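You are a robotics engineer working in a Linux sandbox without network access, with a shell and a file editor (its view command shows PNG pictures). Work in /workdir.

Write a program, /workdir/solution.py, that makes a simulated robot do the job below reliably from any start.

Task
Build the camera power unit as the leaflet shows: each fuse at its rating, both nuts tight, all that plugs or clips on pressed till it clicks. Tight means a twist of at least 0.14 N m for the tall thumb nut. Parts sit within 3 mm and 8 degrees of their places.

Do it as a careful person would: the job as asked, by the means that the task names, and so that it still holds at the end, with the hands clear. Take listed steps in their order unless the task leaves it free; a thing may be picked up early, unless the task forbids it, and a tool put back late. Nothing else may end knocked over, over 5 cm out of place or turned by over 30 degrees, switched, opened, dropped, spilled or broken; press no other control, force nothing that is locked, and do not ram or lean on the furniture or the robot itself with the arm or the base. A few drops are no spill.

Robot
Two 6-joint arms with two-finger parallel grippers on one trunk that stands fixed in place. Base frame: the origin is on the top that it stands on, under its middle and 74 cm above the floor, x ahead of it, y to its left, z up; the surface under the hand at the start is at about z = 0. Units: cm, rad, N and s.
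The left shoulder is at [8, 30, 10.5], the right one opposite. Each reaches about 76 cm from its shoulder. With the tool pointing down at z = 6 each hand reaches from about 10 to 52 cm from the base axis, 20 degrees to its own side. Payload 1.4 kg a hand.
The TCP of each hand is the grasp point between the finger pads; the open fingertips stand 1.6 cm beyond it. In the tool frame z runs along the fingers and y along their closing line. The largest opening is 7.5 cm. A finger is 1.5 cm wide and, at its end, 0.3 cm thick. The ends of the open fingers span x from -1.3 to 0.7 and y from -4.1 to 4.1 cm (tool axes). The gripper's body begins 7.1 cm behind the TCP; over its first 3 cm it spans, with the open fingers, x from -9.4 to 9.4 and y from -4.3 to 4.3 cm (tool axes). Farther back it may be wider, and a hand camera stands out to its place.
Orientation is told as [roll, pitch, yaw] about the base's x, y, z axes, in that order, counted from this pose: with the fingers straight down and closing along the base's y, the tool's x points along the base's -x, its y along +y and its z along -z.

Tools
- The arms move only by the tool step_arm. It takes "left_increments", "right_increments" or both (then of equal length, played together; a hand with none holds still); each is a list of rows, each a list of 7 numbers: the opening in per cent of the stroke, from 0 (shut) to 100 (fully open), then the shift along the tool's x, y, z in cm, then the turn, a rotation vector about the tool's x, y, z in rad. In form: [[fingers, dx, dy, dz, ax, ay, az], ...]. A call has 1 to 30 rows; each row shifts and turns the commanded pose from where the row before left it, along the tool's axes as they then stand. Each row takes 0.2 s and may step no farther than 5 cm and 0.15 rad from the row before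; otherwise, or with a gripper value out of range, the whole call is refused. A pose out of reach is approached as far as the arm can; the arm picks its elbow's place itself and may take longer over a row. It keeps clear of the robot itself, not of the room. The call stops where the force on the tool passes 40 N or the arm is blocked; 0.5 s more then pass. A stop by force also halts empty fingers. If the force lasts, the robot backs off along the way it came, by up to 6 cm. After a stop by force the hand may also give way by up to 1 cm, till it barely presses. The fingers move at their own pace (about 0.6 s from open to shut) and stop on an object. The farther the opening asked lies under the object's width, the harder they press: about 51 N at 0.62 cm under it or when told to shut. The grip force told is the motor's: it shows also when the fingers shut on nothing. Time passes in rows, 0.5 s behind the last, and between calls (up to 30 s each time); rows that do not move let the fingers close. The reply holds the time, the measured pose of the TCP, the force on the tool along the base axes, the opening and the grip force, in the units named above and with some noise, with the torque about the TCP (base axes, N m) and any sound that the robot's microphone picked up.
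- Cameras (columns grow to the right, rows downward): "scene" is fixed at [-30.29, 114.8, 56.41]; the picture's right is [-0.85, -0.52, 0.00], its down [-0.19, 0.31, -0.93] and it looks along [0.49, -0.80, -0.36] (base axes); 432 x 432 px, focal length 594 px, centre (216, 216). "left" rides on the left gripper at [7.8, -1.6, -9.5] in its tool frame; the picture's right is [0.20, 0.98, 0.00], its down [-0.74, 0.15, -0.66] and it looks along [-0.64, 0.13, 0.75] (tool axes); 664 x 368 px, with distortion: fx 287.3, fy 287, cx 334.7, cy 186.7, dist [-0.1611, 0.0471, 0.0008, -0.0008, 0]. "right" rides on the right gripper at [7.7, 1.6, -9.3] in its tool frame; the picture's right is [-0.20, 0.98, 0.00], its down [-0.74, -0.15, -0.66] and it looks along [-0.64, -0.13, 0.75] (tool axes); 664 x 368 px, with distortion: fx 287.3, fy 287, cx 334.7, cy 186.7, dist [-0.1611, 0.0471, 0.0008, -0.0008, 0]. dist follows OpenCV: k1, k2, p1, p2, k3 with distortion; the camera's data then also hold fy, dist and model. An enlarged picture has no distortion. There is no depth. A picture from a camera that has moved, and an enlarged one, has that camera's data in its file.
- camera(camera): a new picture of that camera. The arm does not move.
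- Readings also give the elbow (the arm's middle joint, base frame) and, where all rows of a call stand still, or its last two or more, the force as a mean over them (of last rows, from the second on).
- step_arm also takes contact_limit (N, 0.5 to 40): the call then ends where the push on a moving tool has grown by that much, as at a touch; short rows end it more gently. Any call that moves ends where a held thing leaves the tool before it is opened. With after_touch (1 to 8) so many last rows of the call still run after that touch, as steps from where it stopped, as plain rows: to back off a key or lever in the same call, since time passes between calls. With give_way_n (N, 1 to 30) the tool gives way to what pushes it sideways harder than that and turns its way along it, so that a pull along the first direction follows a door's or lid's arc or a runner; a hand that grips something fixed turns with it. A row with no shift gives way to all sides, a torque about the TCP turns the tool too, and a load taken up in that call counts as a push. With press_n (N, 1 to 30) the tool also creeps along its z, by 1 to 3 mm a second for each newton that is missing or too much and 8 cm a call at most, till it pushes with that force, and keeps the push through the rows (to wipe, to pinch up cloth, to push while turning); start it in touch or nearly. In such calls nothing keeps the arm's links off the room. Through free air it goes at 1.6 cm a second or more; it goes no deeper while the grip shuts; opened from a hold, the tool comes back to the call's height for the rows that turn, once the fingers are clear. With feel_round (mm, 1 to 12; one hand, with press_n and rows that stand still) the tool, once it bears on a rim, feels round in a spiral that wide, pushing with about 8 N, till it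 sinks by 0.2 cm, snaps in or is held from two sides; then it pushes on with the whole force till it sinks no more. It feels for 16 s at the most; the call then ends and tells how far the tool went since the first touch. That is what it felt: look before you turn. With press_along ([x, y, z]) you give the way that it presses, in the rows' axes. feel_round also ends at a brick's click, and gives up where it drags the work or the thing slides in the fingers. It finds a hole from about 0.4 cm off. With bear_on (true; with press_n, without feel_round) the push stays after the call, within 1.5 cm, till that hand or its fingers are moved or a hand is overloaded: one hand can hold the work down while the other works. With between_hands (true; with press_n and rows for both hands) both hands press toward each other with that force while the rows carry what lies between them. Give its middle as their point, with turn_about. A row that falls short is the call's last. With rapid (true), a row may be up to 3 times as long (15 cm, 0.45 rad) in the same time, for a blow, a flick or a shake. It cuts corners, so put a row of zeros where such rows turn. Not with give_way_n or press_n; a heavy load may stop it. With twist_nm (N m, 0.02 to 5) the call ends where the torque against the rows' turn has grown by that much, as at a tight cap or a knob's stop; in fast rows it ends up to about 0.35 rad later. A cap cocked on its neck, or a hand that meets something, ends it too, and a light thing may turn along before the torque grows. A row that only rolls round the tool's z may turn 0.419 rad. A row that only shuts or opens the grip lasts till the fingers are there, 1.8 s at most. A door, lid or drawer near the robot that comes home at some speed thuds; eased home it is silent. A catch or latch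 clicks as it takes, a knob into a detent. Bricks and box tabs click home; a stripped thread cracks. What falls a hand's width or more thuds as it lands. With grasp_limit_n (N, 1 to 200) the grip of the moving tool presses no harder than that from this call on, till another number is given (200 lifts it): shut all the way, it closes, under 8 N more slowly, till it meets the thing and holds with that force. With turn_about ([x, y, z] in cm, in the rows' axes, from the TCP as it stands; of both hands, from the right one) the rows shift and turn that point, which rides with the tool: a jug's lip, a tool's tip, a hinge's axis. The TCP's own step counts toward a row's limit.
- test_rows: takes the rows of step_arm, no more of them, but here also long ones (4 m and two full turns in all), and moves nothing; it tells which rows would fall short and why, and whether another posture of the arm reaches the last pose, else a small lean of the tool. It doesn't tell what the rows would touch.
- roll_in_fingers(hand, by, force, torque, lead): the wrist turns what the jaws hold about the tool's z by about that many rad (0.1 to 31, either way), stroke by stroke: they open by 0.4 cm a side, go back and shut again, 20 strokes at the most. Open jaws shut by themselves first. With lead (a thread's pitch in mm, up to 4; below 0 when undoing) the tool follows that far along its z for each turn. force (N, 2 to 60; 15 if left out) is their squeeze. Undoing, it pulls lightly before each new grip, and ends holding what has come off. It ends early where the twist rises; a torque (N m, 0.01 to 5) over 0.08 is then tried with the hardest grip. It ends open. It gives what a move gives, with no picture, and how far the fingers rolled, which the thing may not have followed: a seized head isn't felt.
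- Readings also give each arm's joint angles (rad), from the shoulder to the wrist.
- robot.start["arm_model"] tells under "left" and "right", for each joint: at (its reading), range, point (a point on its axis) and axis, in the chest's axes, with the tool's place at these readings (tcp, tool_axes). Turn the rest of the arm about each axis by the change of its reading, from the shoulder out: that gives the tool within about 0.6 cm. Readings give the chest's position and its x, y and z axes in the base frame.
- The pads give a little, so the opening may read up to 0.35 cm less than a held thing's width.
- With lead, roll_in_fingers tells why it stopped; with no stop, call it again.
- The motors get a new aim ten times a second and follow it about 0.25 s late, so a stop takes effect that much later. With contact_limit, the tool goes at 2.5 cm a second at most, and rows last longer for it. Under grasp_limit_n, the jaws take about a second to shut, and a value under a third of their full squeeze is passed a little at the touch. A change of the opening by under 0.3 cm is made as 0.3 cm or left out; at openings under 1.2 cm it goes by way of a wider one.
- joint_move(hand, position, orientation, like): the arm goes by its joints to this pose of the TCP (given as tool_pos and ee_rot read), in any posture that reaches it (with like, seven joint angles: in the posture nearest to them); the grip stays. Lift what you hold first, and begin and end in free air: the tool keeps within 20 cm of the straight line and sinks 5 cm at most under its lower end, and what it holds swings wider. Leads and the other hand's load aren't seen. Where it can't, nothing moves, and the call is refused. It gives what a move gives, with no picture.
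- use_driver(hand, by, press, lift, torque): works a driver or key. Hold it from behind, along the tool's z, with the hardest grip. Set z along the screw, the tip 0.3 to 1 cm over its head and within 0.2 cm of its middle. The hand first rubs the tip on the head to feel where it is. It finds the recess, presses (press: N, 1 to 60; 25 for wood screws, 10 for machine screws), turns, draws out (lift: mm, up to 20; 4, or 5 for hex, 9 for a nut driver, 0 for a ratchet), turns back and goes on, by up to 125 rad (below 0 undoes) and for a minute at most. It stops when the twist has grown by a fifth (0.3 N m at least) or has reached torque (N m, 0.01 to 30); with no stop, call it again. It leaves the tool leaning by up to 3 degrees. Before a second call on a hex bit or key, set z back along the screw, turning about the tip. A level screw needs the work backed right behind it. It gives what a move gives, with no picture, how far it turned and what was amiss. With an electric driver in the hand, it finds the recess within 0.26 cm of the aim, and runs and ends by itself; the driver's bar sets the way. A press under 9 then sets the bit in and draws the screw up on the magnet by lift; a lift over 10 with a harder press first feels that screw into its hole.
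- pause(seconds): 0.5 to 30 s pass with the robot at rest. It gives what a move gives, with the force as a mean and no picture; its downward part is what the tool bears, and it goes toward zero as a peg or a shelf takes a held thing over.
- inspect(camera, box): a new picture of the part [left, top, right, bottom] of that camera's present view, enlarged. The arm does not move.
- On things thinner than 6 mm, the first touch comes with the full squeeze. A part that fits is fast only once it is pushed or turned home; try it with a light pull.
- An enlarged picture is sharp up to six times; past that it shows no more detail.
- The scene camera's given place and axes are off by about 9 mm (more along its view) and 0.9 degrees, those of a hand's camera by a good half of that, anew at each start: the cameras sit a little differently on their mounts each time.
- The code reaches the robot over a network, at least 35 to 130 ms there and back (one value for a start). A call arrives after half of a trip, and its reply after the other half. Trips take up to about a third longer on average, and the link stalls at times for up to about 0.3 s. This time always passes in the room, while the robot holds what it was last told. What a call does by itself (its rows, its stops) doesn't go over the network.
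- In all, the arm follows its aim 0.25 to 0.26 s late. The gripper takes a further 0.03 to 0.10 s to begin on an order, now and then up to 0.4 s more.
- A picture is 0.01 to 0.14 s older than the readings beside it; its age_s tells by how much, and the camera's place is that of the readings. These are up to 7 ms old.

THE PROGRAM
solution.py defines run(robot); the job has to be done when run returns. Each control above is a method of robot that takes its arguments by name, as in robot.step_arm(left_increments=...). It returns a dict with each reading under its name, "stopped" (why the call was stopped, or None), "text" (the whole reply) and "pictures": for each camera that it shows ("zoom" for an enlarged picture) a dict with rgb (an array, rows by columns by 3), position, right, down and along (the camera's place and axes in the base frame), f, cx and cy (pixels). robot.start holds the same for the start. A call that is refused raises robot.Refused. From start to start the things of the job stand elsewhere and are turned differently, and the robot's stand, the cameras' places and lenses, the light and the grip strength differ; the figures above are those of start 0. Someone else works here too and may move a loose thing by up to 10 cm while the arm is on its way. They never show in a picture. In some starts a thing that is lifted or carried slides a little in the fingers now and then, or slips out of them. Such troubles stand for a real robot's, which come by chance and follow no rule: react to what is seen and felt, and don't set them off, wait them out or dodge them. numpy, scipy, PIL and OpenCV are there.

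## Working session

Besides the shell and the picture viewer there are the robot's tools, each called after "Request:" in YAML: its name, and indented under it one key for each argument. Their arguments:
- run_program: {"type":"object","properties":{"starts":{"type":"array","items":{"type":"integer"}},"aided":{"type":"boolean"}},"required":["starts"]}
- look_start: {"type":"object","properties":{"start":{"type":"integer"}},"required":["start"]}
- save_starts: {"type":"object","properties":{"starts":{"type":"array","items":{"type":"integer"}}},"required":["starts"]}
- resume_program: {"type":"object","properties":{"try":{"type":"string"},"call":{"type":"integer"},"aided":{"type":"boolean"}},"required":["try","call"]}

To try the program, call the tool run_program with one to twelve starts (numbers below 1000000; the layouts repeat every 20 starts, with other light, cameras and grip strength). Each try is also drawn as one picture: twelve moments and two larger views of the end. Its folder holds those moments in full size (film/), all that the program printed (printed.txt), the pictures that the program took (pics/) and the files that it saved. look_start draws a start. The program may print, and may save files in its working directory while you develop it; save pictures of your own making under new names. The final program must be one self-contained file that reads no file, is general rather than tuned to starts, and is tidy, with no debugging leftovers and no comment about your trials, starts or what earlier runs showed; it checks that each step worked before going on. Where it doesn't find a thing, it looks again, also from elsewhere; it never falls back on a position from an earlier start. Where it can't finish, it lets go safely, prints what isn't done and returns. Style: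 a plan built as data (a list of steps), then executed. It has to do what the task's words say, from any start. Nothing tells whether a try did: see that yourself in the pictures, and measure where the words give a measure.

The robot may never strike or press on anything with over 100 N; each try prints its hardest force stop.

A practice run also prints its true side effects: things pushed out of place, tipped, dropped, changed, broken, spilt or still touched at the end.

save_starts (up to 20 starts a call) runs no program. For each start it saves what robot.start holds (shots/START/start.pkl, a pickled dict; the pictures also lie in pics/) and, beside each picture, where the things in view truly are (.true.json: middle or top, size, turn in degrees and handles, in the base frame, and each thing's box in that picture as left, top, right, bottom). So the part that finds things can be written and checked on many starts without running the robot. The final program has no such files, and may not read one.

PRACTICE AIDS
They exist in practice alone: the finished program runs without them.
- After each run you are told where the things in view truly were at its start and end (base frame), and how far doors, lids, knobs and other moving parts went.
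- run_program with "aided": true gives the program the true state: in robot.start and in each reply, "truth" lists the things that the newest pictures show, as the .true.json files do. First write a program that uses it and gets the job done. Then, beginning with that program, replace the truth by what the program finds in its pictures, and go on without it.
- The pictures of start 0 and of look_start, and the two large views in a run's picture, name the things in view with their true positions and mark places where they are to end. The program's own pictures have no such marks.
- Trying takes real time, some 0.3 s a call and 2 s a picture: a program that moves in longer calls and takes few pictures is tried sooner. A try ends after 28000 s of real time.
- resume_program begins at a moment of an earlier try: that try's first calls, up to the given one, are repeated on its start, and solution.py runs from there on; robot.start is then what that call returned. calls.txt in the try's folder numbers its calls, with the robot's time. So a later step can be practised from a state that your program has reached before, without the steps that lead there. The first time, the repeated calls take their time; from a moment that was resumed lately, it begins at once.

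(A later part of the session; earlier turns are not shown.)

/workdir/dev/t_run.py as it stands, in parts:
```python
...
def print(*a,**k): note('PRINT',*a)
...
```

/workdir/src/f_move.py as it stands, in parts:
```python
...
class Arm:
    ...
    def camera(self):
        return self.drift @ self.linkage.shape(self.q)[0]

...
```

Request:
run_program:
  starts: [1,2,3,4,5,6]
  aided: true

```text
start 1: the program ran to its end; ended at 787 s after 380 calls; force stops 0; side effects: none; picture: runs/021_start1/film.png
truly, at the start (base frame, cm): supply module middle [46.9, 26.9, 2.3], turned 28.0 degrees; standby block battery middle [45.5, -22.0, 3.5], turned -90.0 degrees; purple blade fuse middle [26.7, 18.2, 1.2], turned 138.0 degrees; terminal block middle [31.9, 39.8, 0.6], turned -141.0 degrees; red blade fuse middle [38.2, 26.1, 1.2], turned 51.0 degrees; grey blade fuse middle [39.4, 15.0, 1.2], turned -23.0 degrees; orange blade fuse middle [26.1, 23.7, 1.2], turned -118.0 degrees; terminal block middle [32.4, 14.5, 1.5], turned 60.0 degrees; fuse guard middle [42.4, -36.1, 1.6], turned 107.0 degrees; plug-in relay middle [35.0, -24.1, 2.0], turned 177.0 degrees; round buzzer middle [29.4, -25.7, 1.9], turned -75.0 degrees; tamper contact middle [31.6, -41.5, 0.6], turned 26.0 degrees; tall thumb nut middle [47.4, 11.9, 1.8], turned 109.0 degrees; tall thumb nut middle [43.0, 15.0, 2.9], turned -90.0 degrees; battery clip middle [52.3, -38.2, 1.8], turned 142.0 degrees; orange t-shirt middle [46.1, 46.9, 4.6], its own corners (two of the hem, then the upper outer ends) [[50.5, 56.8, 0.2], [48.5, 53.5, 0.1], [42.1, 56.5, 3.0], [43.6, 56.6, 0.4]], the middle of its top edge [43.9, 41.0, 7.8], 12% lying open
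truly, at the end (base frame, cm): supply module middle [41.1, 3.8, 2.9], turned -90.0 degrees; standby block battery middle [45.5, -22.0, 3.5], turned -90.0 degrees; purple blade fuse middle [26.7, 18.2, 1.2], turned 138.0 degrees; terminal block middle [31.9, 39.8, 0.6], turned -141.0 degrees; red blade fuse middle [38.2, 26.1, 1.2], turned 51.0 degrees; grey blade fuse middle [39.4, 15.0, 1.2], turned -23.0 degrees; orange blade fuse middle [26.1, 23.7, 1.2], turned -118.0 degrees; terminal block middle [32.3, 14.5, 1.5], turned 60.0 degrees; tamper contact middle [31.6, -41.5, 0.6], turned 26.0 degrees; tall thumb nut middle [42.3, 8.8, 3.7], turned -106.0 degrees; tall thumb nut middle [42.3, -1.4, 3.7], turned -176.0 degrees; battery clip middle [52.5, -38.1, 1.7], turned 137.0 degrees; blue job board middle [39.0, -2.0, 1.1], turned -90.0 degrees; power unit chassis middle [36.5, -2.0, 2.1], turned -90.0 degrees; power unit leaflet middle [63.3, -2.0, 13.3], turned -90.0 degrees; orange t-shirt middle [46.1, 46.9, 4.6], its own corners (two of the hem, then the upper outer ends) [[50.5, 56.8, 0.2], [48.5, 53.5, 0.1], [42.1, 56.5, 3.0], [43.6, 56.6, 0.4]], the middle of its top edge [43.9, 41.0, 7.8], 12% lying open
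[ 148  227] DONE supply module
[ 457  704] DONE thumb nut
[ 787 1273] DONE thumb nut

start 2: the program ran to its end; ended at 753 s after 387 calls; force stops 0; side effects: none; picture: runs/021_start2/film.png
truly, at the start (base frame, cm): supply module middle [38.6, 27.8, 2.3], turned 178.0 degrees; standby block battery middle [40.5, -17.0, 3.5], turned -90.0 degrees; purple blade fuse middle [27.3, 25.9, 1.2], turned 18.0 degrees; terminal block middle [14.6, 16.7, 0.6], turned 132.0 degrees; red blade fuse middle [31.0, 35.0, 1.9], turned -90.0 degrees; terminal block middle [19.6, 13.1, 1.1], turned -130.0 degrees; terminal block middle [17.2, 8.6, 0.6], turned -158.0 degrees; orange blade fuse middle [31.0, 30.5, 1.9], turned -90.0 degrees; terminal block middle [43.8, -0.8, 1.5], turned -123.0 degrees; fuse guard middle [24.7, -27.2, 1.6], turned -80.0 degrees; plug-in relay middle [30.5, -15.5, 3.0], turned -90.0 degrees; round buzzer middle [33.7, -27.4, 1.9], turned 34.0 degrees; tamper contact middle [37.9, -21.7, 1.5], turned 0.0 degrees; tall thumb nut middle [43.8, 9.5, 1.8], turned -62.0 degrees; tall thumb nut middle [38.0, 20.0, 2.9], turned -90.0 degrees; battery clip middle [45.8, -28.7, 2.1], turned 26.0 degrees
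truly, at the end (base frame, cm): supply module middle [36.1, 8.7, 2.9], turned -90.0 degrees; standby block battery middle [40.5, -17.0, 3.5], turned -90.0 degrees; purple blade fuse middle [27.3, 26.0, 1.2], turned 18.0 degrees; terminal block middle [14.6, 16.7, 0.6], turned 132.0 degrees; red blade fuse middle [31.0, 35.0, 1.9], turned -90.0 degrees; terminal block middle [19.5, 13.3, 1.0], turned -141.0 degrees; grey blade fuse middle [31.8, 19.1, 1.2], turned 39.0 degrees; terminal block middle [17.2, 8.6, 0.6], turned -158.0 degrees; orange blade fuse middle [31.0, 30.5, 1.9], turned -90.0 degrees; terminal block middle [43.9, -0.7, 1.5], turned -123.0 degrees; fuse guard middle [24.7, -27.2, 1.6], turned -80.0 degrees; plug-in relay middle [30.5, -15.5, 3.0], turned -90.0 degrees; round buzzer middle [33.7, -27.4, 1.9], turned 34.0 degrees; tall thumb nut middle [37.3, 3.6, 3.7], turned 129.0 degrees; tall thumb nut middle [37.3, 13.8, 3.7], turned -175.0 degrees; battery clip middle [45.8, -28.7, 2.1], turned 26.0 degrees
[ 177  272] DONE supply module
[ 450  729] DONE thumb nut
[ 753 1296] DONE thumb nut

start 3: the program ran to its end; ended at 725 s after 349 calls; force stops 0; side effects: none; picture: runs/021_start3/film.png
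truly, at the start (base frame, cm): supply module middle [53.4, 26.7, 2.2], turned -172.0 degrees; standby block battery middle [45.5, -22.0, 3.5], turned -90.0 degrees; purple blade fuse middle [26.3, 19.0, 1.2], turned -45.0 degrees; terminal block middle [13.3, 13.9, 0.6], turned 120.0 degrees; red blade fuse middle [37.4, 36.8, 0.3], turned -177.0 degrees; terminal block middle [18.5, 12.8, 0.6], turned 155.0 degrees; grey blade fuse middle [36.0, 16.5, 1.9], turned -90.0 degrees; terminal block middle [38.4, 22.0, 1.5], turned 101.0 degrees; orange blade fuse middle [27.7, 25.0, 1.2], turned -24.0 degrees; terminal block middle [48.5, 3.9, 1.5], turned 154.0 degrees; fuse guard middle [42.4, -37.8, 1.6], turned -161.0 degrees; plug-in relay middle [35.5, -20.5, 3.0], turned -90.0 degrees; round buzzer middle [42.2, -32.0, 1.9], turned -112.0 degrees; tamper contact middle [29.7, -44.0, 0.6], turned -25.0 degrees; tall thumb nut middle [49.0, 15.0, 2.9], turned -90.0 degrees; tall thumb nut middle [41.6, 15.9, 1.8], turned 28.0 degrees
truly, at the end (base frame, cm): supply module middle [41.1, 3.8, 2.9], turned -90.0 degrees; standby block battery middle [45.5, -22.0, 3.5], turned -90.0 degrees; purple blade fuse middle [26.3, 19.1, 1.2], turned -46.0 degrees; terminal block middle [13.3, 13.9, 0.6], turned 120.0 degrees; red blade fuse middle [37.4, 36.8, 0.3], turned -177.0 degrees; terminal block middle [18.5, 12.8, 0.6], turned 155.0 degrees; terminal block middle [38.4, 22.0, 1.5], turned 101.0 degrees; terminal block middle [48.5, 3.9, 1.5], turned 154.0 degrees; fuse guard middle [42.4, -37.8, 1.6], turned -161.0 degrees; plug-in relay middle [35.5, -20.5, 3.0], turned -90.0 degrees; round buzzer middle [42.2, -32.0, 1.9], turned -112.0 degrees; tamper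 contact middle [29.7, -44.0, 0.6], turned -25.0 degrees; tall thumb nut middle [42.3, 8.9, 3.7], turned -179.0 degrees; tall thumb nut middle [42.3, -1.3, 3.7], turned 29.0 degrees; battery clip middle [48.9, -29.6, 2.1], turned 104.0 degrees; blue job board middle [39.0, -2.0, 1.1], turned -90.0 degrees
[ 179  262] DONE supply module
[ 467  742] DONE thumb nut
[ 724 1244] DONE thumb nut

start 4: the program ran to its end; ended at 778 s after 427 calls; force stops 0; side effects: none; picture: runs/021_start4/film.png
truly, at the start (base frame, cm): supply module middle [48.1, 23.0, 2.3], turned -178.0 degrees; standby block battery middle [45.5, -22.0, 3.5], turned -90.0 degrees; purple blade fuse middle [36.0, 21.0, 1.9], turned -90.0 degrees; terminal block middle [20.0, 6.3, 0.6], turned -133.0 degrees; red blade fuse middle [36.9, 32.4, 1.2], turned -82.0 degrees; terminal block middle [18.5, 10.9, 0.6], turned -7.0 degrees; grey blade fuse middle [32.5, 13.3, 1.2], turned 158.0 degrees; terminal block middle [24.4, 23.8, 0.9], turned 81.0 degrees; orange blade fuse middle [36.0, 25.5, 1.9], turned -90.0 degrees; terminal block middle [46.1, 16.0, 1.5], turned -27.0 degrees; fuse guard middle [29.0, -27.5, 2.4], turned -90.0 degrees; plug-in relay middle [31.2, -18.3, 2.0], turned -85.0 degrees; round buzzer middle [41.6, -30.3, 1.9], turned 35.0 degrees; tamper contact middle [41.7, -43.8, 0.6], turned -93.0 degrees; tall thumb nut middle [49.8, 6.4, 1.8], turned 13.0 degrees; tall thumb nut middle [39.4, 17.7, 1.8], turned -87.0 degrees
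truly, at the end (base frame, cm): supply module middle [41.0, 3.8, 2.9], turned -89.0 degrees; standby block battery middle [45.5, -22.0, 3.5], turned -90.0 degrees; purple blade fuse middle [36.0, 21.0, 1.9], turned -90.0 degrees; terminal block middle [20.0, 6.3, 0.6], turned -133.0 degrees; red blade fuse middle [37.0, 32.4, 1.2], turned -82.0 degrees; terminal block middle [18.5, 10.9, 0.6], turned -7.0 degrees; grey blade fuse middle [32.5, 13.3, 1.2], turned 158.0 degrees; terminal block middle [24.1, 23.8, 0.9], turned 84.0 degrees; orange blade fuse middle [36.0, 25.5, 1.9], turned -90.0 degrees; terminal block middle [46.1, 16.0, 1.5], turned -27.0 degrees; fuse guard middle [29.0, -27.5, 2.4], turned -90.0 degrees; plug-in relay middle [31.2, -18.3, 2.0], turned -85.0 degrees; tamper contact middle [41.7, -43.8, 0.6], turned -93.0 degrees; tall thumb nut middle [42.3, -1.3, 3.7], turned -115.0 degrees; tall thumb nut middle [42.2, 8.9, 3.7], turned 49.0 degrees; battery clip middle [51.3, -32.8, 2.1], turned 146.0 degrees
[ 165  243] DONE supply module
[ 455  700] DONE thumb nut
[ 778 1288] DONE thumb nut

start 5: the program ran to its end; ended at 870 s after 432 calls; force stops 0; side effects: none; picture: runs/021_start5/film.png
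truly, at the start (base frame, cm): supply module middle [44.5, 28.6, 2.3], turned -176.0 degrees; standby block battery middle [40.5, -22.0, 3.5], turned -90.0 degrees; red blade fuse middle [28.1, 29.0, 1.2], turned 179.0 degrees; grey blade fuse middle [34.5, 17.1, 1.2], turned -41.0 degrees; terminal block middle [12.9, 11.9, 0.6], turned 69.0 degrees; orange blade fuse middle [29.3, 25.9, 1.2], turned 93.0 degrees; terminal block middle [42.4, -1.5, 1.5], turned 159.0 degrees; fuse guard middle [22.2, -32.7, 1.6], turned -115.0 degrees; plug-in relay middle [44.9, -10.3, 2.0], turned -174.0 degrees; round buzzer middle [30.2, -23.8, 1.9], turned 173.0 degrees; tamper contact middle [38.3, -37.5, 1.5], turned -84.0 degrees; tall thumb nut middle [42.8, 8.3, 1.8], turned -150.0 degrees; tall thumb nut middle [40.0, 17.6, 1.8], turned 140.0 degrees; battery clip middle [47.8, -36.9, 1.7], turned 60.0 degrees; orange t-shirt middle [41.1, 46.9, 4.6], its own corners (two of the hem, then the upper outer ends) [[45.5, 56.8, 0.2], [43.5, 53.5, 0.1], [37.1, 56.5, 3.0], [38.6, 56.6, 0.4]], the middle of its top edge [38.9, 41.0, 7.8], 12% lying open; blue job board middle [34.0, -2.0, 1.1], turned -90.0 degrees
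truly, at the end (base frame, cm): supply module middle [36.1, 3.8, 2.9], turned -90.0 degrees; standby block battery middle [40.5, -22.0, 3.5], turned -90.0 degrees; purple blade fuse middle [28.6, 20.2, 1.2], turned -109.0 degrees; terminal block middle [23.7, 14.3, 1.5], turned 32.0 degrees; red blade fuse middle [28.1, 29.0, 1.2], turned 179.0 degrees; terminal block middle [22.5, 21.8, 1.5], turned -120.0 degrees; grey blade fuse middle [34.5, 17.1, 1.2], turned -41.0 degrees; terminal block middle [12.9, 11.9, 0.6], turned 69.0 degrees; orange blade fuse middle [29.3, 25.9, 1.2], turned 93.0 degrees; terminal block middle [42.4, -1.5, 1.5], turned 159.0 degrees; fuse guard middle [22.2, -32.7, 1.6], turned -115.0 degrees; plug-in relay middle [44.9, -10.3, 2.0], turned -174.0 degrees; round buzzer middle [30.2, -23.8, 1.9], turned 173.0 degrees; tamper contact middle [38.3, -37.4, 1.5], turned -84.0 degrees; tall thumb nut middle [37.3, 8.9, 3.7], turned -117.0 degrees; tall thumb nut middle [37.3, -1.3, 3.7], turned 48.0 degrees
[ 176  235] DONE supply module
[ 499  746] DONE thumb nut
[ 870 1384] DONE thumb nut

start 6: the program ran to its end; ended at 753 s after 351 calls; force stops 0; side effects: none; picture: runs/021_start6/film.png
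truly, at the start (base frame, cm): supply module middle [53.6, 28.2, 2.1], turned 92.0 degrees; standby block battery middle [45.5, -22.0, 3.5], turned -90.0 degrees; purple blade fuse middle [27.6, 22.9, 1.2], turned -68.0 degrees; terminal block middle [31.0, 34.0, 1.5], turned -29.0 degrees; red blade fuse middle [35.4, 33.7, 1.2], turned -15.0 degrees; grey blade fuse middle [40.5, 18.6, 1.2], turned -45.0 degrees; terminal block middle [18.8, 6.9, 0.6], turned -60.0 degrees; orange blade fuse middle [37.2, 27.6, 1.2], turned -167.0 degrees; fuse guard middle [29.4, -41.2, 1.3], turned -58.0 degrees; plug-in relay middle [49.0, -17.0, 2.0], turned 164.0 degrees; round buzzer middle [33.3, -30.1, 1.9], turned 149.0 degrees; tamper contact middle [39.2, -35.0, 1.5], turned 54.0 degrees; tall thumb nut middle [50.3, 14.3, 1.8], turned 3.0 degrees; tall thumb nut middle [45.1, 15.9, 1.8], turned 7.0 degrees; battery clip middle [47.5, -29.8, 2.1], turned -95.0 degrees; orange t-shirt middle [46.1, 46.9, 4.6], its own corners (two of the hem, then the upper outer ends) [[50.5, 56.8, 0.2], [48.5, 53.5, 0.1], [42.1, 56.5, 3.0], [43.6, 56.6, 0.4]], the middle of its top edge [43.9, 41.0, 7.8], 12% lying open
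truly, at the end (base frame, cm): supply module middle [53.7, 28.2, 2.0], turned 92.0 degrees; standby block battery middle [45.5, -22.0, 3.5], turned -90.0 degrees; purple blade fuse middle [27.6, 22.9, 1.2], turned -68.0 degrees; terminal block middle [31.0, 34.1, 1.5], turned -29.0 degrees; red blade fuse middle [35.4, 33.8, 1.2], turned -15.0 degrees; terminal block middle [23.3, 18.0, 0.8], turned 124.0 degrees; grey blade fuse middle [40.5, 18.6, 1.2], turned -45.0 degrees; terminal block middle [18.8, 6.9, 0.6], turned -60.0 degrees; orange blade fuse middle [37.2, 27.6, 1.2], turned -167.0 degrees; terminal block middle [30.0, 16.5, 2.2], turned -90.0 degrees; fuse guard middle [29.4, -41.2, 1.3], turned -58.0 degrees; plug-in relay middle [49.0, -17.0, 2.0], turned 164.0 degrees; round buzzer middle [33.3, -30.1, 1.9], turned 149.0 degrees; tamper contact middle [39.2, -35.0, 1.5], turned 54.0 degrees; tall thumb nut middle [42.3, -1.3, 3.7], turned 140.0 degrees; tall thumb nut middle [42.3, 8.9, 3.7], turned 131.0 degrees
[ 117  177] FAILED supply module the supply module could not be brought to its place
[ 429  617] DONE thumb nut
[ 752 1156] DONE thumb nut
```

```bash
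cd /workdir; cat /tmp/det0.txt; grep -n -A200 '===== thumb nut' runs/021_start2/log.txt | sed -n 1,75p | cut -c1-170; grep PRINT runs/021_start*/log.txt | cut -c1-150 | sort | uniq -c | sort -k2 | head -30
```

```text
0 38 ['10 A fuse missed', 'battery clip missed']
Traceback (most recent call last):
  File "/workdir/dev/b_det.py", line 9, in <module>
    w.take_stock();bad=[]
    ~~~~~~~~~~~~^^
  File "/workdir/src/i_look.py", line 98, in take_stock
    merit, at = (self.scene.suspects(part, 3) or [(0, None)])[0]
                 ~~~~~~~~~~~~~~~~~~~^^^^^^^^^
  File "/workdir/src/g_scene.py", line 166, in suspects
    places = list(self.candidates(part, self.views, [view.oddities for view in self.views], count))
                  ~~~~~~~~~~~~~~~^^^^^^^^^^^^^^^^^^^^^^^^^^^^^^^^^^^^^^^^^^^^^^^^^^^^^^^^^^^^^^^^^
  File "/workdir/src/g_scene.py", line 142, in candidates
    score[near] *= other.body.clearance(apply(inv(other.at), grid[near])) > 0.15
                   ~~~~~~~~~~~~~~~~~~~~^^^^^^^^^^^^^^^^^^^^^^^^^^^^^^^^^^
  File "/workdir/src/b_solid.py", line 61, in clearance
    low, high = points.min(0) - limit, points.max(0) + limit
                ~~~~~~~~~~^^^
ValueError: zero-size array to reduction operation minimum which has no identity
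84:[ 177 272] ===== thumb nut call 106
85-[ 180 274] anchor left 0.43 862 [-0.08 0.05 0.06 0. -0. 0. ]
86-[ 180 275] examine thumb nut [(1.32), (1.1), (0.74)] [(1.29), (0.98), (0.59)] 0.31 0.0
87-[ 180 278] plan thumb nut ((2.22), ['left'])
88-[ 186 282] anchor left 0.41 969 [-0.06 -0.01 -0.02 -0. -0. 0. ]
89-[ 186 285] sight thumb nut 0.45 308 [ 0.07 -0.04 -0.1 ] [0. 0.03 0. ]
90-[ 189 286] at part [ 0.04 0.02 -0.03 -0. 0. -0. ] [-1.0, 0.0, 0.5]
91-[ 190 288] gripped 2.08 2.2 52.3
92-[ 192 292] in hand thumb nut 0.44 278 [-0.07 -0.03 -0.02] [0.01 0.01 0. ] gap 2.08
93-[ 196 297] anchor left 0.39 845 [-0.01 0.02 -0.06 0. 0. -0. ]
94-[ 197 299] in hand thumb nut 0.41 288 [-0.02 -0. 0.03] [ 0. -0. 0.] gap 2.08
95-[ 197 299] line up 0.44 534 [ 0. 0.02 -0.02] miss [ 0.02 -0.06 2.14] [-0. -0. 0.]
96-[ 198 302] in hand thumb nut 0.37 296 [-0.01 0. 0.02] [ 0. -0. 0.] gap 2.08
97-[ 198 302] line up 0.41 475 [-0.03 -0.02 0. ] miss [-0.03 -0.08 1.58] [-0. -0. -0.]
98-[ 200 304] bear 0.73 0 0.0 -> [ 0.05 -0.07 0.79 0. 0. -0. ] [0.3, 0.4, 0.3]
99-[ 201 307] bear -0.06 0 0.0 -> [ 0.02 -0.02 0.46 0. 0. -0. ] [3.4, 0.1, 6.4]
100-[ 204 314] bear -0.04 0 0.3 -> [ 0.05 -0.06 0.46 -0. -0.01 0. ] [-1.4, 1.0, 2.5]
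101-[ 207 321] bear -0.04 0 0.55 -> [ 0.06 -0.06 0.44 -0.01 -0.01 0. ] [-4.6, 1.6, 1.0]
102-[ 208 324] bear 0.44 2 0.0 -> [ 0.04 -0.05 0.44 -0. -0.01 -0. ] [-1.1, 1.2, 2.5]
103-[ 208 324] in hand thumb nut 0.33 261 [ 0.01 0.01 -0.02] [ 0. 0.01 -0. ] gap 2.05
104-[ 208 324] stands at [ 0.02 -0.07 0.45 0.01 -0. 0. ]
105-[ 210 328] sight thumb nut 0.32 381 [-0.01 -0.02 0.06] [ 0. -0. 0.]
106-[ 210 328] left at [ 0.01 -0.09 0.51 0.01 -0. 0.01] seated False
107-[ 210 328] stroke left 26 lean 0.0 height 0.5109413544674262
108-[ 218 334] anchor left 0.51 990 [ 0.03 -0.03 -0.01 0. -0. 0. ]
109-[ 219 335] anchor left 0.5 815 [-0.01 0.02 -0.01 -0. -0. -0. ]
110-[ 219 336] sight thumb nut 0.34 313 [ 0.01 0.06 -0.13] [-0.04 0.01 -0. ]
111-[ 229 357] stroke 0 True 23 [0.05 0.03 0.13] 0.12 0.44
112-[ 244 381] stroke 1 True 23 [-0. -0.01 0.06] 0.04 0.4
113-[ 260 408] stroke 2 True 23 [-0.03 0.02 0.05] 0.15 0.36
114-[ 276 435] stroke 3 True 23 [ 0.13 -0. -0.08] 0.13 0.32
115-[ 282 441] anchor left 0.49 879 [-0.02 0.04 0.02 0. 0. 0. ]
116-[ 282 442] sight thumb nut 0.35 311 [ 0.02 0.05 -0.04] [-0.03 0.01 -0. ]
117-[ 292 461] stroke 4 True 23 [ 0.01 -0.01 0.04] 0.11 0.25
118-[ 307 486] stroke 5 True 23 [ 0.14 -0.02 0.06] 0.12 0.21
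119-[ 324 516] stroke 6 True 23 [ 0.02 -0. 0.07] 0.07 0.17
120-[ 339 541] stroke 7 True 23 [ 0.14 0.01 -0. ] 0.06 0.13
121-[ 345 547] anchor left 0.49 882 [ 0.02 -0.05 0.01 -0. 0. 0. ]
122-[ 345 548] sight thumb nut 0.35 309 [ 0.02 0.08 -0.03] [-0.04 0.01 -0.01]
123-[ 355 570] stroke 8 True 23 [ 0.03 -0.06 0.05] 0.0 0.07
124-[ 371 597] stroke 9 True 23 [ 0.06 -0.01 -0.02] 0.12 0.03
125-[ 387 622] stroke 10 True 23 [ 0.16 -0.01 0. ] 0.1 0
126-[ 402 648] stroke 11 True 23 [-0. -0. -0.04] 0.11 0
127-[ 409 654] anchor left 0.5 872 [-0.01 0.01 -0.04 0. -0. -0. ]
128-[ 409 655] sight thumb nut 0.34 297 [ 0.04 0.05 -0.06] [-0.04 0.01 -0. ]
129-[ 420 679] said left stopped in row 18 (left hand): the torque grew by the amount asked; the commanded pose is now the measured one
130-[ 420 679] stroke 12 False 17 [ 0.02 0. -0.13] -0.11 0.0
131-[ 422 684] twist 0.2 [-0.04 0.02 -0.1 0.01 0. -0.04] [ -4.69 -10.77 20.07 -14.29 4.12 37.4 ]
132-[ 430 695] said left stopped in row 2 (left hand): the torque grew by the amount asked; the commanded pose is now the measured one
133-[ 430 695] stroke 13 False 0 [-0.14 -0.06 0.08] -0.09 0
134-[ 432 700] twist 0.18 [-0.21 0.01 0.09 0.01 -0. -0.03] [ -5.37 8.31 -14.91 12.34 -2.45 29.37]
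135-[ 438 709] said left stopped in row 3 (left hand): the torque grew by the amount asked; the commanded pose is now the measured one
136-[ 438 709] stroke 14 False 0 [-0.02 -0.07 -0.08] -0.12 0
137-[ 440 713] twist 0.2 [-0.11 -0.02 -0.12 -0. 0. -0.03] [-3.62 -0.16 4.96 -9. 0.16 28.89]
138-[ 445 721] said left stopped in row 2 (left hand): the torque grew by the amount asked; the commanded pose is now the measured one
139-[ 445 721] stroke 15 False 0 [-0.04 -0.03 -0.01] -0.22 0
140-[ 447 725] twist 0.3 [-0.04 -0. -0.02 -0. 0. -0.06] [-2.74 4.45 -5.74 -2.76 0.11 52.85]
141-[ 448 728] anchor left 0.52 878 [-0.06 0.09 0.09 -0. 0. -0. ]
142-[ 448 728] sight thumb nut 0.33 306 [ 0.01 0.03 -0.05] [-0.02 0.01 0. ]
143-[ 450 729] DONE thumb nut
144:[ 450 729] ===== thumb nut call 233
145-[ 451 732] anchor left 0.5 1100 [ 0.05 0.05 -0. 0. 0.01 -0. ]
146-[ 451 733] examine thumb nut [(1.5), (1.08), (0.86)] [(1.31), (0.89), (0.79)] 0.52 0.0
147-[ 451 734] plan thumb nut ((4.58), ['left'])
148-[ 459 740] anchor left 0.45 710 [-0.08 0.01 0.01 -0. -0. 0. ]
149-[ 459 741] sight thumb nut 0.33 262 [ 0.24 -0.18 -0.12] [-0.03 0.01 0. ]
150-[ 463 744] at part [ 0.1 -0.03 0.06 0. 0. -0. ] [-4.0, 0.6, 0.2]
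151-[ 464 746] gripped 2.05 2.2 52.5
152-[ 465 749] in hand thumb nut 0.45 169 [-0.08 -0.01 0.08] [ 0.02 -0.01 -0. ] gap 2.05
153-[ 471 757] anchor left 0.44 686 [-0.03 -0.08 0.04 0. -0. -0. ]
154-[ 472 759] in hand thumb nut 0.39 171 [ 0.01 -0.01 -0. ] [ 0.01 0.01 -0.01] gap 2.05
155-[ 472 759] line up 0.48 601 [-0.02 0. 0. ] miss [-0.06 0.1 1.66] [0. 0. 0.02]
156-[ 474 761] in hand thumb nut 0.34 164 [-0.02 -0.01 -0.02] [ 0.01 -0.01 -0. ] gap 2.05
157-[ 474 762] line up 0.47 297 [ 0.05 0. -0. ] miss [-0.23 -0.15 1.38] [-0. 0.02 0.01]
158-[ 476 764] in hand thumb nut 0.34 172 [0.01 0. 0. ] [ 0. 0.01 -0. ] gap 2.05
      1 runs/021_start6/log.txt:[ 117 159] PRINT supply module: no way was found to grip the supply module and bring it to its place
      1 runs/021_start6/log.txt:[ 117 161] PRINT supply module: no way was found to grip the supply module and bring it to its place
      1 runs/021_start6/log.txt:[ 117 164] PRINT supply module: no way was found to grip the supply module and bring it to its place
      1 runs/021_start6/log.txt:[ 117 166] PRINT supply module: no way was found to grip the supply module and bring it to its place
      1 runs/021_start6/log.txt:[ 117 168] PRINT supply module: no way was found to grip the supply module and bring it to its place
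      1 runs/021_start6/log.txt:[ 117 170] PRINT supply module: no way was found to grip the supply module and bring it to its place
      1 runs/021_start6/log.txt:[ 117 172] PRINT supply module: no way was found to grip the supply module and bring it to its place
      1 runs/021_start6/log.txt:[ 117 174] PRINT supply module: no way was found to grip the supply module and bring it to its place
      1 runs/021_start6/log.txt:[ 117 175] PRINT supply module: no way was found to grip the supply module and bring it to its place
      1 runs/021_start6/log.txt:[ 117 177] PRINT supply module: no way was found to grip the supply module and bring it to its place
```

```bash
cd /workdir; for s in 1 2 3 4 5 6; do echo "-- $s"; grep -E ' twist |DONE thumb|crack|heard' runs/021_start$s/log.txt | sed -E 's/\[ *([0-9]+) +[0-9]+\]/\1/; s/\[[^]]*\] \[.* ([-0-9.]+) ?\]/\1/' | tr '\n' ';'; echo; done; grep -h ' stroke [0-9]' runs/021_start*/log.txt | grep True | awk '{print $(NF-1)}' | sort -n | awk '{a[NR]=$1} END{print a[int(NR*.05)],a[int(NR*.5)],a[int(NR*.95)],a[NR]}'; grep -h 'stroke left\|stroke right' runs/021_start*/log.txt | cut -c1-60; cat src/h_grasp.py
```

```text
-- 1
417 twist 0.24 36.61;430 twist 0.16 26.13;438 twist 0.23 47.48;447 twist 0.19 28.42;454 twist 0.34 53.52;457 DONE thumb nut;752 twist 0.26 48.43;762 twist 0.2 30.92;770 twist 0.18 41.66;777 twist 0.26 44.24;784 twist 0.36 35.23;787 DONE thumb nut;
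-- 2
422 twist 0.2 37.4;432 twist 0.18 29.37;440 twist 0.2 28.89;447 twist 0.3 52.85;450 DONE thumb nut;708 twist 0.26 46.31;720 twist 0.13 13.06;728 twist 0.21 41.65;735 twist 0.23 37.96;743 twist 0.22 26.14;750 twist 0.29 45.94;753 DONE thumb nut;
-- 3
445 twist 0.26 42.33;457 twist 0.26 29.89;464 twist 0.32 45.51;467 DONE thumb nut;722 twist 0.28 46.21;724 DONE thumb nut;
-- 4
412 twist 0.19 43.81;424 twist 0.17 20.61;432 twist 0.23 43.17;439 twist 0.24 36.98;446 twist 0.21 27.83;453 twist 0.3 36.53;455 DONE thumb nut;738 twist 0.17 39.53;747 twist 0.23 28.7;754 twist 0.09 27.59;762 twist 0.21 29.38;769 twist 0.19 26.81;776 twist 0.37 55.38;778 DONE thumb nut;
-- 5
452 twist 0.19 20.02;464 twist 0.23 36.63;473 twist 0.19 20.;480 twist 0.24 36.6;489 twist 0.23 39.4;496 twist 0.28 37.24;499 DONE thumb nut;824 twist 0.14 41.32;836 twist 0.13 20.21;844 twist 0.26 18.53;852 twist 0.24 40.7;860 twist 0.24 48.45;867 twist 0.27 31.24;870 DONE thumb nut;
-- 6
406 twist 0.19 43.16;418 twist 0.15 21.84;426 twist 0.28 38.17;429 DONE thumb nut;700 twist 0.24 19.08;711 twist 0.15 20.89;720 twist 0.17 36.62;727 twist 0.23 32.49;734 twist 0.21 28.13;742 twist 0.22 36.11;750 twist 0.27 21.57;752 DONE thumb nut;
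0.03 0.1 0.14 0.16
[ 183 285] stroke right 26 lean 0.13 height 0.55
[ 508 773] stroke left 22 lean 0.26 height 0.55
[ 210 328] stroke left 26 lean 0.0 height 0.5109413544674262
[ 491 791] stroke left 26 lean 0.13 height 0.230592090361080
[ 220 325] stroke left 24 lean 0.13 height 0.527028554387751
[ 501 797] stroke left 26 lean 0.0 height 0.55
[ 207 304] stroke left 26 lean 0.13 height 0.55
[ 490 747] stroke right 20 lean 0.26 height 0.32860707767266
[ 219 298] stroke right 26 lean 0.0 height 0.55
[ 598 904] stroke left 26 lean 0.0 height 0.5312913751152728
[ 180 247] stroke left 24 lean 0.13 height 0.303175800110245
[ 469 667] stroke right 23 lean 0.26 height 0.16940914309215
# ======================================================================== grasps, and chains of them

HOVER, NUT_WIDTH, STROKE_STEP, TO_CAMERA = 2.5, 2.2, math.pi / 24, unit([7.8, 0, -10.5])
PAD = np.array([(x, z) for z in np.arange(-1.1, 1.6, 0.09) for x in np.arange(-2.5, 1, 0.09)
                if np.interp(z, (-1.16, 1.6), (-2.5, -0.53)) < x < np.interp(z, (-1.16, 1.6), (0.9, 0.7))])


class Grasps:
    """The ways to hold a kind of part: tool poses in its frame, each with its width and a cost for a poor hold."""

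    def __init__(self, kind):
        found = [self.on_faces(kind, *grip) for grip in kind.grips]
        self.tools, self.widths, self.costs = (np.concatenate(x) for x in zip(*found))
        self.costs += 8 * np.maximum(self.tools[:, 2, :3] @ TO_CAMERA - 0.85, 0) * (kind.fastening == "thread")

    @staticmethod
    def on_faces(kind, low, high, axis):
        centre, half, closing = (low + high) / 2, (high - low) / 2, np.eye(3)[axis]
        tools = []
        for sign, bearing in itertools.product((1, -1), np.arange(48) * math.pi / 24):
            z = rot(closing * bearing) @ np.roll(closing, 1)
            turn = np.c_[np.cross(sign * closing, z), sign * closing, z]
            wide, _, deep = half @ np.abs(turn)
            aside = np.linspace(-0.7, 0.7, 5) * min(wide, 1.2) if wide < 4 else np.linspace(-4.5, 4.5, 7)
            depths = np.arange(0.35, min(2 * deep + 0.3, 3.4), 0.11 + 0.06 * min(deep, 3)) - deep
            tools += [pose(turn, centre + turn @ (x, 0, depth - 1.6)) for x in aside for depth in depths]
        tools, width = np.array(tools), 2 * half[axis]
        pad = carried(tools, np.insert(PAD, 1, 0, 1))
        touch = (np.abs(pad - centre) <= half).all(2)
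        count = touch.sum(1) + 1e-6
        middle = (pad * touch[..., None]).sum(1) / count[:, None]
        radius = np.sqrt((((pad - middle[:, None]) ** 2).sum(2) * touch).sum(1) / count)
        lever = np.linalg.norm((middle - kind.body.middle * Z)[:, :2], axis=1)
        costs = 0.35 / np.maximum(radius, 0.05) + 0.5 * lever / (0.5 + kind.body.radius / 2)
        keep = radius > 0.17
        hand_at_work = np.vstack([hand_points(width + 0.6), Body(finger_pieces(width + 0.6, FINGER[:2])).outline(0.2)])
        for i in np.array_split(np.flatnonzero(keep), 8):
            keep[i] = kind.body.clearance(carried(tools[i], hand_at_work).reshape(-1, 3), 0.3).reshape(len(i), -1).min(1) > 0.15
        return tools[keep], np.full(keep.sum(), width), costs[keep]


grasps = functools.lru_cache(None)(Grasps)


def open_gap(width, taking):
    """How far the fingers stand apart before they take a part, or after they let it go."""
    return min(width + (1.1 if taking else 0.6), STROKE)


def way_out(tools):
    """The steepest direction in which the open fingers slide off a part."""
    closing = tools[..., :3, 1]
    return unit(Z - closing * closing[..., 2:])


def strain(arm, tools, widths, relief, taking, rise):
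    """A cost for each tool pose at a part: high where the arm or the hand has little room, infinite where it has none."""
    costs = np.full(len(tools), np.inf)
    i = np.flatnonzero((tools[:, 2, 2] < -0.3) & (np.abs(tools[:, 2, 1]) < 0.75))
    over = tools[i].copy()
    over[:, :3, 3] += rise * way_out(over)
    q = arm.linkage.joints(np.array([tools[i], over]))
    spare = np.minimum(q - arm.low, arm.high - q).min((0, 2))
    i, q, spare = i[spare > 0.05], q[0, spare > 0.05], spare[spare > 0.05]
    fits = relief.clear(arm.link_points(arm.linkage.shape(q)[1]), -1)
    i, spare = i[fits], spare[fits]
    for width in np.unique(widths[i]):
        some = np.flatnonzero(widths[i] == width)
        points = np.float32(hand_points(open_gap(width, taking)))
        for coarse in (slice(None, None, 9), slice(None)):
            some = some[relief.clear(carried(np.float32(tools[i[some]]), points[coarse]), HAND_LEVELS[coarse])]
        placed = carried(np.float32(tools[i[some]]), points)
        shut = relief.clear(carried(tools[i[some]], hand_points(width)[HAND_LEVELS < 2]), 0)
        cramped = sum(~relief.clear(placed, HAND_LEVELS + more) for more in (1, 2))
        tilt = 0.5 * (1 + tools[i[some], 2, 2]) + 1.5 * np.maximum(0.45 - tools[i[some], 2, :3] @ TO_CAMERA, 0)
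        costs[i[some]] = np.where(shut, 0.12 * cramped + 0.05 / spare[some] + tilt, np.inf)
    return costs


class Stop:
    """A pose where a part is taken or let go, with the cost of each grasp there for each arm."""

    def __init__(self, arms, part, at, taking=True, sunk=False, risk=0.0):
        kind, ways = part.kind, grasps(part.kind)
        self.choices, self.sunk, self.risk, self.costs, self.turns = at @ kind.alike, sunk, risk, {}, {}
        tools, widths = (self.choices[:, None] @ ways.tools).reshape(-1, 4, 4), np.tile(ways.widths, len(kind.alike))
        for arm in arms:
            costs = strain(arm, tools, widths, arm.scene.relief(part), taking, max(HOVER, sunk * kind.entry + 1))
            costs = costs.reshape(len(kind.alike), -1)
            self.costs[arm], self.turns[arm] = costs.min(0), costs.argmin(0)

    def pose(self, arm, grasp):
        return self.choices[self.turns[arm][grasp]]


class Hold:
    """One leg of a part's way: the arm, the part's pose in its hand, and the poses where it takes it and lets it go."""

    def __init__(self, arm, part, grasp, start, goal, sunk=False):
        ways = grasps(part.kind)
        self.arm, self.part, self.start, self.goal, self.sunk = arm, part, start, goal, sunk
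        self.at, self.width, self.support = inv(ways.tools[grasp]), ways.widths[grasp], 0.0


def spots(arms, part, near):
    """Free, flat places to put a part down on its way: one for each arm and one for both."""
    relief, reach = arms[0].scene.relief(part), part.body.radius + 0.7
    grid = np.stack(np.meshgrid(np.arange(-19, 15.0), np.arange(-34, 35.0), [0.0]), -1).reshape(-1, 3)
    around = np.array([r * spin(Z * a)[:3, 0] for r in np.arange(0, reach + 0.3, 0.3) for a in np.arange(24) * math.pi / 12])
    heights = relief.height(grid[:, None] + around)
    grid[:, 2] = heights[:, 0]
    grid = grid[(np.ptp(heights, axis=1) < 0.05) & (grid[:, 2] < BOARD_TOP + 0.1)]
    clutter = sum(np.minimum(relief.height(grid, level) - grid[:, 2], 5) for level in (-2, -1))
    off = [np.abs(np.linalg.norm((grid - arm.linkage.foot[:3, 3])[:, :2], axis=1) - 27) for arm in arms]
    return [grid[np.argmin(clutter + 0.3 * o + 0.04 * np.linalg.norm(grid - near, axis=1))] for o in (*off, np.max(off, 0))]


def lying_poses(part, place, yaws):
    """The poses in which a part lies steadily at a place."""
    turns = (yaws[:, None] @ part.kind.rests[:part.kind.steady]).reshape(-1, 3, 3)
    found = [pose(turn, place) @ shift(-part.body.middle) for turn in turns]
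    return [shift(Z * (place[2] - apply(at, part.body.corners)[:, 2].min())) @ at for at in found]


def way_stops(arms, part):
    yaws = YAWS[::3] if len(part.kind.alike) == 1 else YAWS[:18:3]
    stops = [Stop(near, part, at) for place, near in zip(spots(arms, part, part.middle), ([arms[0]], [arms[1]], arms))
             for at in lying_poses(part, place, yaws)]
    return stops + [Stop(arms, part, at, sunk=True, risk=0.8) for at in arms[0].scene.vacant_holders(part)]


def plan_holds(arms, part, seat):
    """The cheapest chain of holds that brings a part from where it lies to its seat."""
    ways = grasps(part.kind)
    first, last = Stop(arms, part, part.at), Stop(arms, part, seat, taking=False, sunk=True)
    chains = {first: (0.0, [])}

    def extend(stops):
        for arm in arms:
            known = [stop for stop in chains if arm in stop.costs and stop is not last]
            table = np.array([chains[stop][0] + stop.costs[arm] for stop in known])
            taken = table.min(0) + ways.costs + 1
            for stop in (stop for stop in stops if arm in stop.costs):
                total = taken + stop.costs[arm] + stop.risk
                grasp = total.argmin()
                if total[grasp] < chains.get(stop, (np.inf,))[0]:
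                    source = known[table[:, grasp].argmin()]
                    hold = Hold(arm, part, grasp, source.pose(arm, grasp), stop.pose(arm, grasp), stop.sunk)
                    chains[stop] = total[grasp], chains[source][1] + [hold]

    extend([last])
    if chains.get(last, (np.inf,))[0] > 2 * (1.3 + ways.costs.min()) + 0.3:
        stops = way_stops(arms, part) + [last]
        for _ in range(4):
            extend(stops)
    note("plan", part.name, last in chains and (round(chains[last][0], 2), [h.arm.side for h in chains[last][1]]))
    return chains[last][1] if last in chains else plan_handover(arms, part, first, last)


def plan_handover(arms, part, first, last):
    """Two holds that meet in the air, for a part that one hand cannot set upright."""
    ways, pairs = grasps(part.kind), []
    for giver, taker in itertools.permutations(arms):
        give, take = (np.argsort(costs)[:min(np.isfinite(costs).sum(), 400)]
                      for costs in (first.costs[giver] + ways.costs, last.costs[taker] + ways.costs))
        for a, b in zip(*(RANDOM.choice(some, 600) for some in (give, take) if len(some))) if len(give) and len(take) else ():
            points = apply(inv(ways.tools[a]) @ ways.tools[b], hand_points(open_gap(ways.widths[b], True)))
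            points = np.vstack([points, points - HOVER * (inv(ways.tools[a]) @ ways.tools[b])[:3, 2]])
            if hand(round(open_gap(ways.widths[a], False), 1)).clearance(points, 1.0).min() > 0.9:
                pairs.append((first.costs[giver][a] + last.costs[taker][b] + ways.costs[[a, b]].sum(), giver, taker, a, b))
    for _, giver, taker, a, b in sorted(pairs, key=lambda pair: pair[0])[:60]:
        meetings = poses(Rotation.random(4000, RANDOM).as_matrix(), RANDOM.uniform((-16, -10, 10), (2, 10, 22), (4000, 3)))
        q = {arm: arm.linkage.joints(meetings @ ways.tools[grasp]) for arm, grasp in ((giver, a), (taker, b))}
        spare = np.min([np.minimum(q[arm] - arm.low, arm.high - q[arm]).min(1) for arm in q], 0)
        for i in np.argsort(-spare)[:min((spare > 0.25).sum(), 10)]:
            links = [arm.link_points(arm.linkage.shape(q[arm][i, None])[1])[0] for arm in q]
            lowest = min(apply(meetings[i] @ tool, hand_points(3))[:, 2].min() for tool in ways.tools[[a, b]])
            if lowest > 9 and np.linalg.norm(links[0][:, None] - links[1], axis=2).min() > 16:
                return [Hold(giver, part, a, first.pose(giver, a), meetings[i], None),
                        Hold(taker, part, b, meetings[i], last.pose(taker, b), True)]
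    raise Trouble(f"no way was found to grip the {part.name} and bring it to its place")


def plan_stroke(arms, part, seat):
    """The arm and the tool poses of the longest clockwise turn about a nut in its seat."""
    yaws, strokes = np.array([spin(-Z * k * STROKE_STEP) for k in range(48)]), []
    for arm, lean in itertools.product(arms, np.arange(-5, 6) * 0.13):
        turn = rot(Y * lean) @ TOOL_DOWN
        tip = Z * (part.body.high[2] - 0.8 + 0.55 * abs(lean)) + 0.25 * turn[:, 2] * (1, 1, 0)
        tools = seat @ yaws @ pose(turn, tip - turn @ FINGERTIP)
        fits = np.isfinite(strain(arm, tools, np.full(48, NUT_WIDTH + 0.6), arm.scene.relief(part), True, HOVER))
        runs = np.array([np.argmin(np.r_[np.roll(fits, -k), False]) for k in range(48)])
        count = min(runs.max(), 26)
        strokes.append((count - 8 * abs(lean), arm, np.roll(tools, -runs.argmax() - (runs.max() - count) // 2, 0)[:count]))
    _, arm, tools = max(strokes, key=lambda stroke: stroke[0])
    if len(tools) < 6:
        raise Trouble("there is no room to turn it")
    return arm, tools
```

```bash
cd /workdir; awk '$1>=208 && $1<=222' runs/021_start2/calls.txt | cut -c1-200; head -3 runs/021_start2/calls.txt | cut -c1-200; grep -n FINGERTIP src/c_bench.py
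```

```text
208 410.1 s step_arm
209 411.8 s step_arm
210 419.5 s step_arm
211 421.6 s step_arm
212 422.6 s step_arm
213 427.2 s step_arm
214 428.1 s step_arm
215 429.5 s step_arm
216 430.5 s step_arm
217 432.3 s step_arm
218 433.4 s step_arm
219 434.6 s step_arm
220 435.4 s step_arm
221 437.0 s step_arm
222 438.0 s step_arm
1 3.0 s step_arm
2 3.1 s camera
3 7.6 s step_arm
65:FINGERTIP = np.array([0.08, 0, 1.6])
```

```bash
cd /workdir; cat > solution.py <<'E'
import numpy as np
def run(robot):
    def yaw():
        r=robot.camera(camera='left')
        t=[t for t in r['truth'] if 'nut' in t['name']]
        t=min(t,key=lambda t:abs(t['centre'][1]-3.6)+abs(t['centre'][0]-37.3))
        return t
    def go(g,a,n,**k):
        r=robot.step_arm(left_increments=[[g,0,0,0,0,0,a]]*n,turn_about=[0.08,0,0],**k)
        t=yaw()
        print(g,round(a*n,2),'Tz',r['left_ft_torque'][2],'q6',r['left_joint angles'][-1],'nut',t.get('turn',t.get('turned',t.get('turn_deg'))),'grip',r['left_gripper_force'],r['stopped'] or '', [l for l in r['text'].split('\n') if 'heard' in l] or '')
    print(yaw())
    go(0,0.13,11)
    for i in range(12): go(0,0.075,2)
    for k in range(2):
        robot.step_arm(left_increments=[[52,0,0,0,0,0,0]])
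        go(52,-0.14,12)
        robot.step_arm(left_increments=[[0,0,0,0,0,0,0]],grasp_limit_n=200)
        for i in range(6): go(0,0.07,4)
    for i in range(8): go(0,-0.05,2)
E
```

```text
(no output)
```

Request:
resume_program:
  try: "021_start2"
  call: 209
  aided: true

```text
start 2: the program ran to its end; ended at 468 s after 75 calls; force stops 0; side effects: none; picture: runs/022_start2/film.png
truly, at the start (base frame, cm): supply module middle [38.6, 27.8, 2.3], turned 178.0 degrees; standby block battery middle [40.5, -17.0, 3.5], turned -90.0 degrees; purple blade fuse middle [27.3, 25.9, 1.2], turned 18.0 degrees; terminal block middle [14.6, 16.7, 0.6], turned 132.0 degrees; red blade fuse middle [31.0, 35.0, 1.9], turned -90.0 degrees; terminal block middle [19.6, 13.1, 1.1], turned -130.0 degrees; terminal block middle [17.2, 8.6, 0.6], turned -158.0 degrees; orange blade fuse middle [31.0, 30.5, 1.9], turned -90.0 degrees; terminal block middle [43.8, -0.8, 1.5], turned -123.0 degrees; fuse guard middle [24.7, -27.2, 1.6], turned -80.0 degrees; plug-in relay middle [30.5, -15.5, 3.0], turned -90.0 degrees; round buzzer middle [33.7, -27.4, 1.9], turned 34.0 degrees; tamper contact middle [37.9, -21.7, 1.5], turned 0.0 degrees; tall thumb nut middle [43.8, 9.5, 1.8], turned -62.0 degrees; tall thumb nut middle [38.0, 20.0, 2.9], turned -90.0 degrees; battery clip middle [45.8, -28.7, 2.1], turned 26.0 degrees
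truly, at the end (base frame, cm): supply module middle [36.1, 8.7, 2.9], turned -90.0 degrees; standby block battery middle [40.5, -17.0, 3.5], turned -90.0 degrees; purple blade fuse middle [27.3, 26.0, 1.2], turned 18.0 degrees; terminal block middle [14.6, 16.7, 0.6], turned 132.0 degrees; red blade fuse middle [31.0, 35.0, 1.9], turned -90.0 degrees; terminal block middle [19.5, 13.1, 1.0], turned -134.0 degrees; grey blade fuse middle [31.8, 19.1, 1.2], turned 39.0 degrees; terminal block middle [17.2, 8.6, 0.6], turned -158.0 degrees; orange blade fuse middle [31.0, 30.5, 1.9], turned -90.0 degrees; fuse guard middle [24.7, -27.2, 1.6], turned -80.0 degrees; plug-in relay middle [30.5, -15.5, 3.0], turned -90.0 degrees; round buzzer middle [33.7, -27.4, 1.9], turned 34.0 degrees; tall thumb nut middle [43.4, 9.2, 1.8], turned -131.0 degrees; tall thumb nut middle [37.3, 13.8, 3.7], turned -178.0 degrees; battery clip middle [45.8, -28.7, 2.1], turned 26.0 degrees; blue job board middle [34.0, 3.0, 1.1], turned -90.0 degrees
{'name': 'tall thumb nut', 'centre': [37.3, 13.8, 3.8], 'size': [2.2, 2.2, 3.9], 'yaw': -45.0, 'tilt': 0, 'foot_top_z': [1.8, 5.7]}
0 1.43 Tz 0.04 q6 0.23 nut None grip 30.9  
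0 0.15 Tz 0.08 q6 0.093 nut None grip 30.9  
0 0.15 Tz 0.13 q6 -0.037 nut None grip 30.8  
0 0.15 Tz 0.12 q6 -0.164 nut None grip 30.8  
0 0.15 Tz 0.27 q6 -0.297 nut None grip 31.2  
0 0.15 Tz 0.28 q6 -0.428 nut None grip 29.7  
0 0.15 Tz 0.21 q6 -0.557 nut None grip 30.2  
0 0.15 Tz 0.25 q6 -0.695 nut None grip 30.4  
0 0.15 Tz 0.23 q6 -0.841 nut None grip 30.5  
0 0.15 Tz 0.31 q6 -0.97 nut None grip 30.6  
0 0.15 Tz 0.27 q6 -1.115 nut None grip 31.2  
0 0.15 Tz 0.18 q6 -1.262 nut None grip 30.2  
0 0.15 Tz 0.27 q6 -1.398 nut None grip 29.7  
52 -1.68 Tz -0.09 q6 0.105 nut None grip 0.1  
0 0.28 Tz 0.54 q6 -0.089 nut None grip 52.0  
0 0.28 Tz 0.32 q6 -0.361 nut None grip 52.4  
0 0.28 Tz 0.37 q6 -0.606 nut None grip 51.7  
0 0.28 Tz 0.41 q6 -0.85 nut None grip 51.7  
0 0.28 Tz 0.3 q6 -1.126 nut None grip 51.8  
0 0.28 Tz 0.3 q6 -1.396 nut None grip 51.9  
52 -1.68 Tz -0.09 q6 0.108 nut None grip 0.1  
0 0.28 Tz 0.36 q6 -0.098 nut None grip 51.3  
0 0.28 Tz 0.22 q6 -0.358 nut None grip 52.3  
0 0.28 Tz 0.42 q6 -0.6 nut None grip 51.7  
0 0.28 Tz 0.5 q6 -0.852 nut None grip 51.7  
0 0.28 Tz 0.28 q6 -1.126 nut None grip 52.2  
0 0.28 Tz 0.32 q6 -1.391 nut None grip 52.1  
0 -0.1 Tz -0.23 q6 -1.367 nut None grip 52.1  
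0 -0.1 Tz -0.15 q6 -1.271 nut None grip 51.4  
0 -0.1 Tz -0.19 q6 -1.173 nut None grip 52.0  
0 -0.1 Tz -0.36 q6 -1.1 nut None grip 52.0  
0 -0.1 Tz -0.27 q6 -1.0 nut None grip 52.4  
0 -0.1 Tz -0.13 q6 -0.892 nut None grip 51.4  
0 -0.1 Tz -0.36 q6 -0.808 nut None grip 52.1  
0 -0.1 Tz 0.0 q6 -0.689 nut None grip 40.3 stopped in row 2 (left hand): the held thing left the tool; the commanded pose is now the measured one
```

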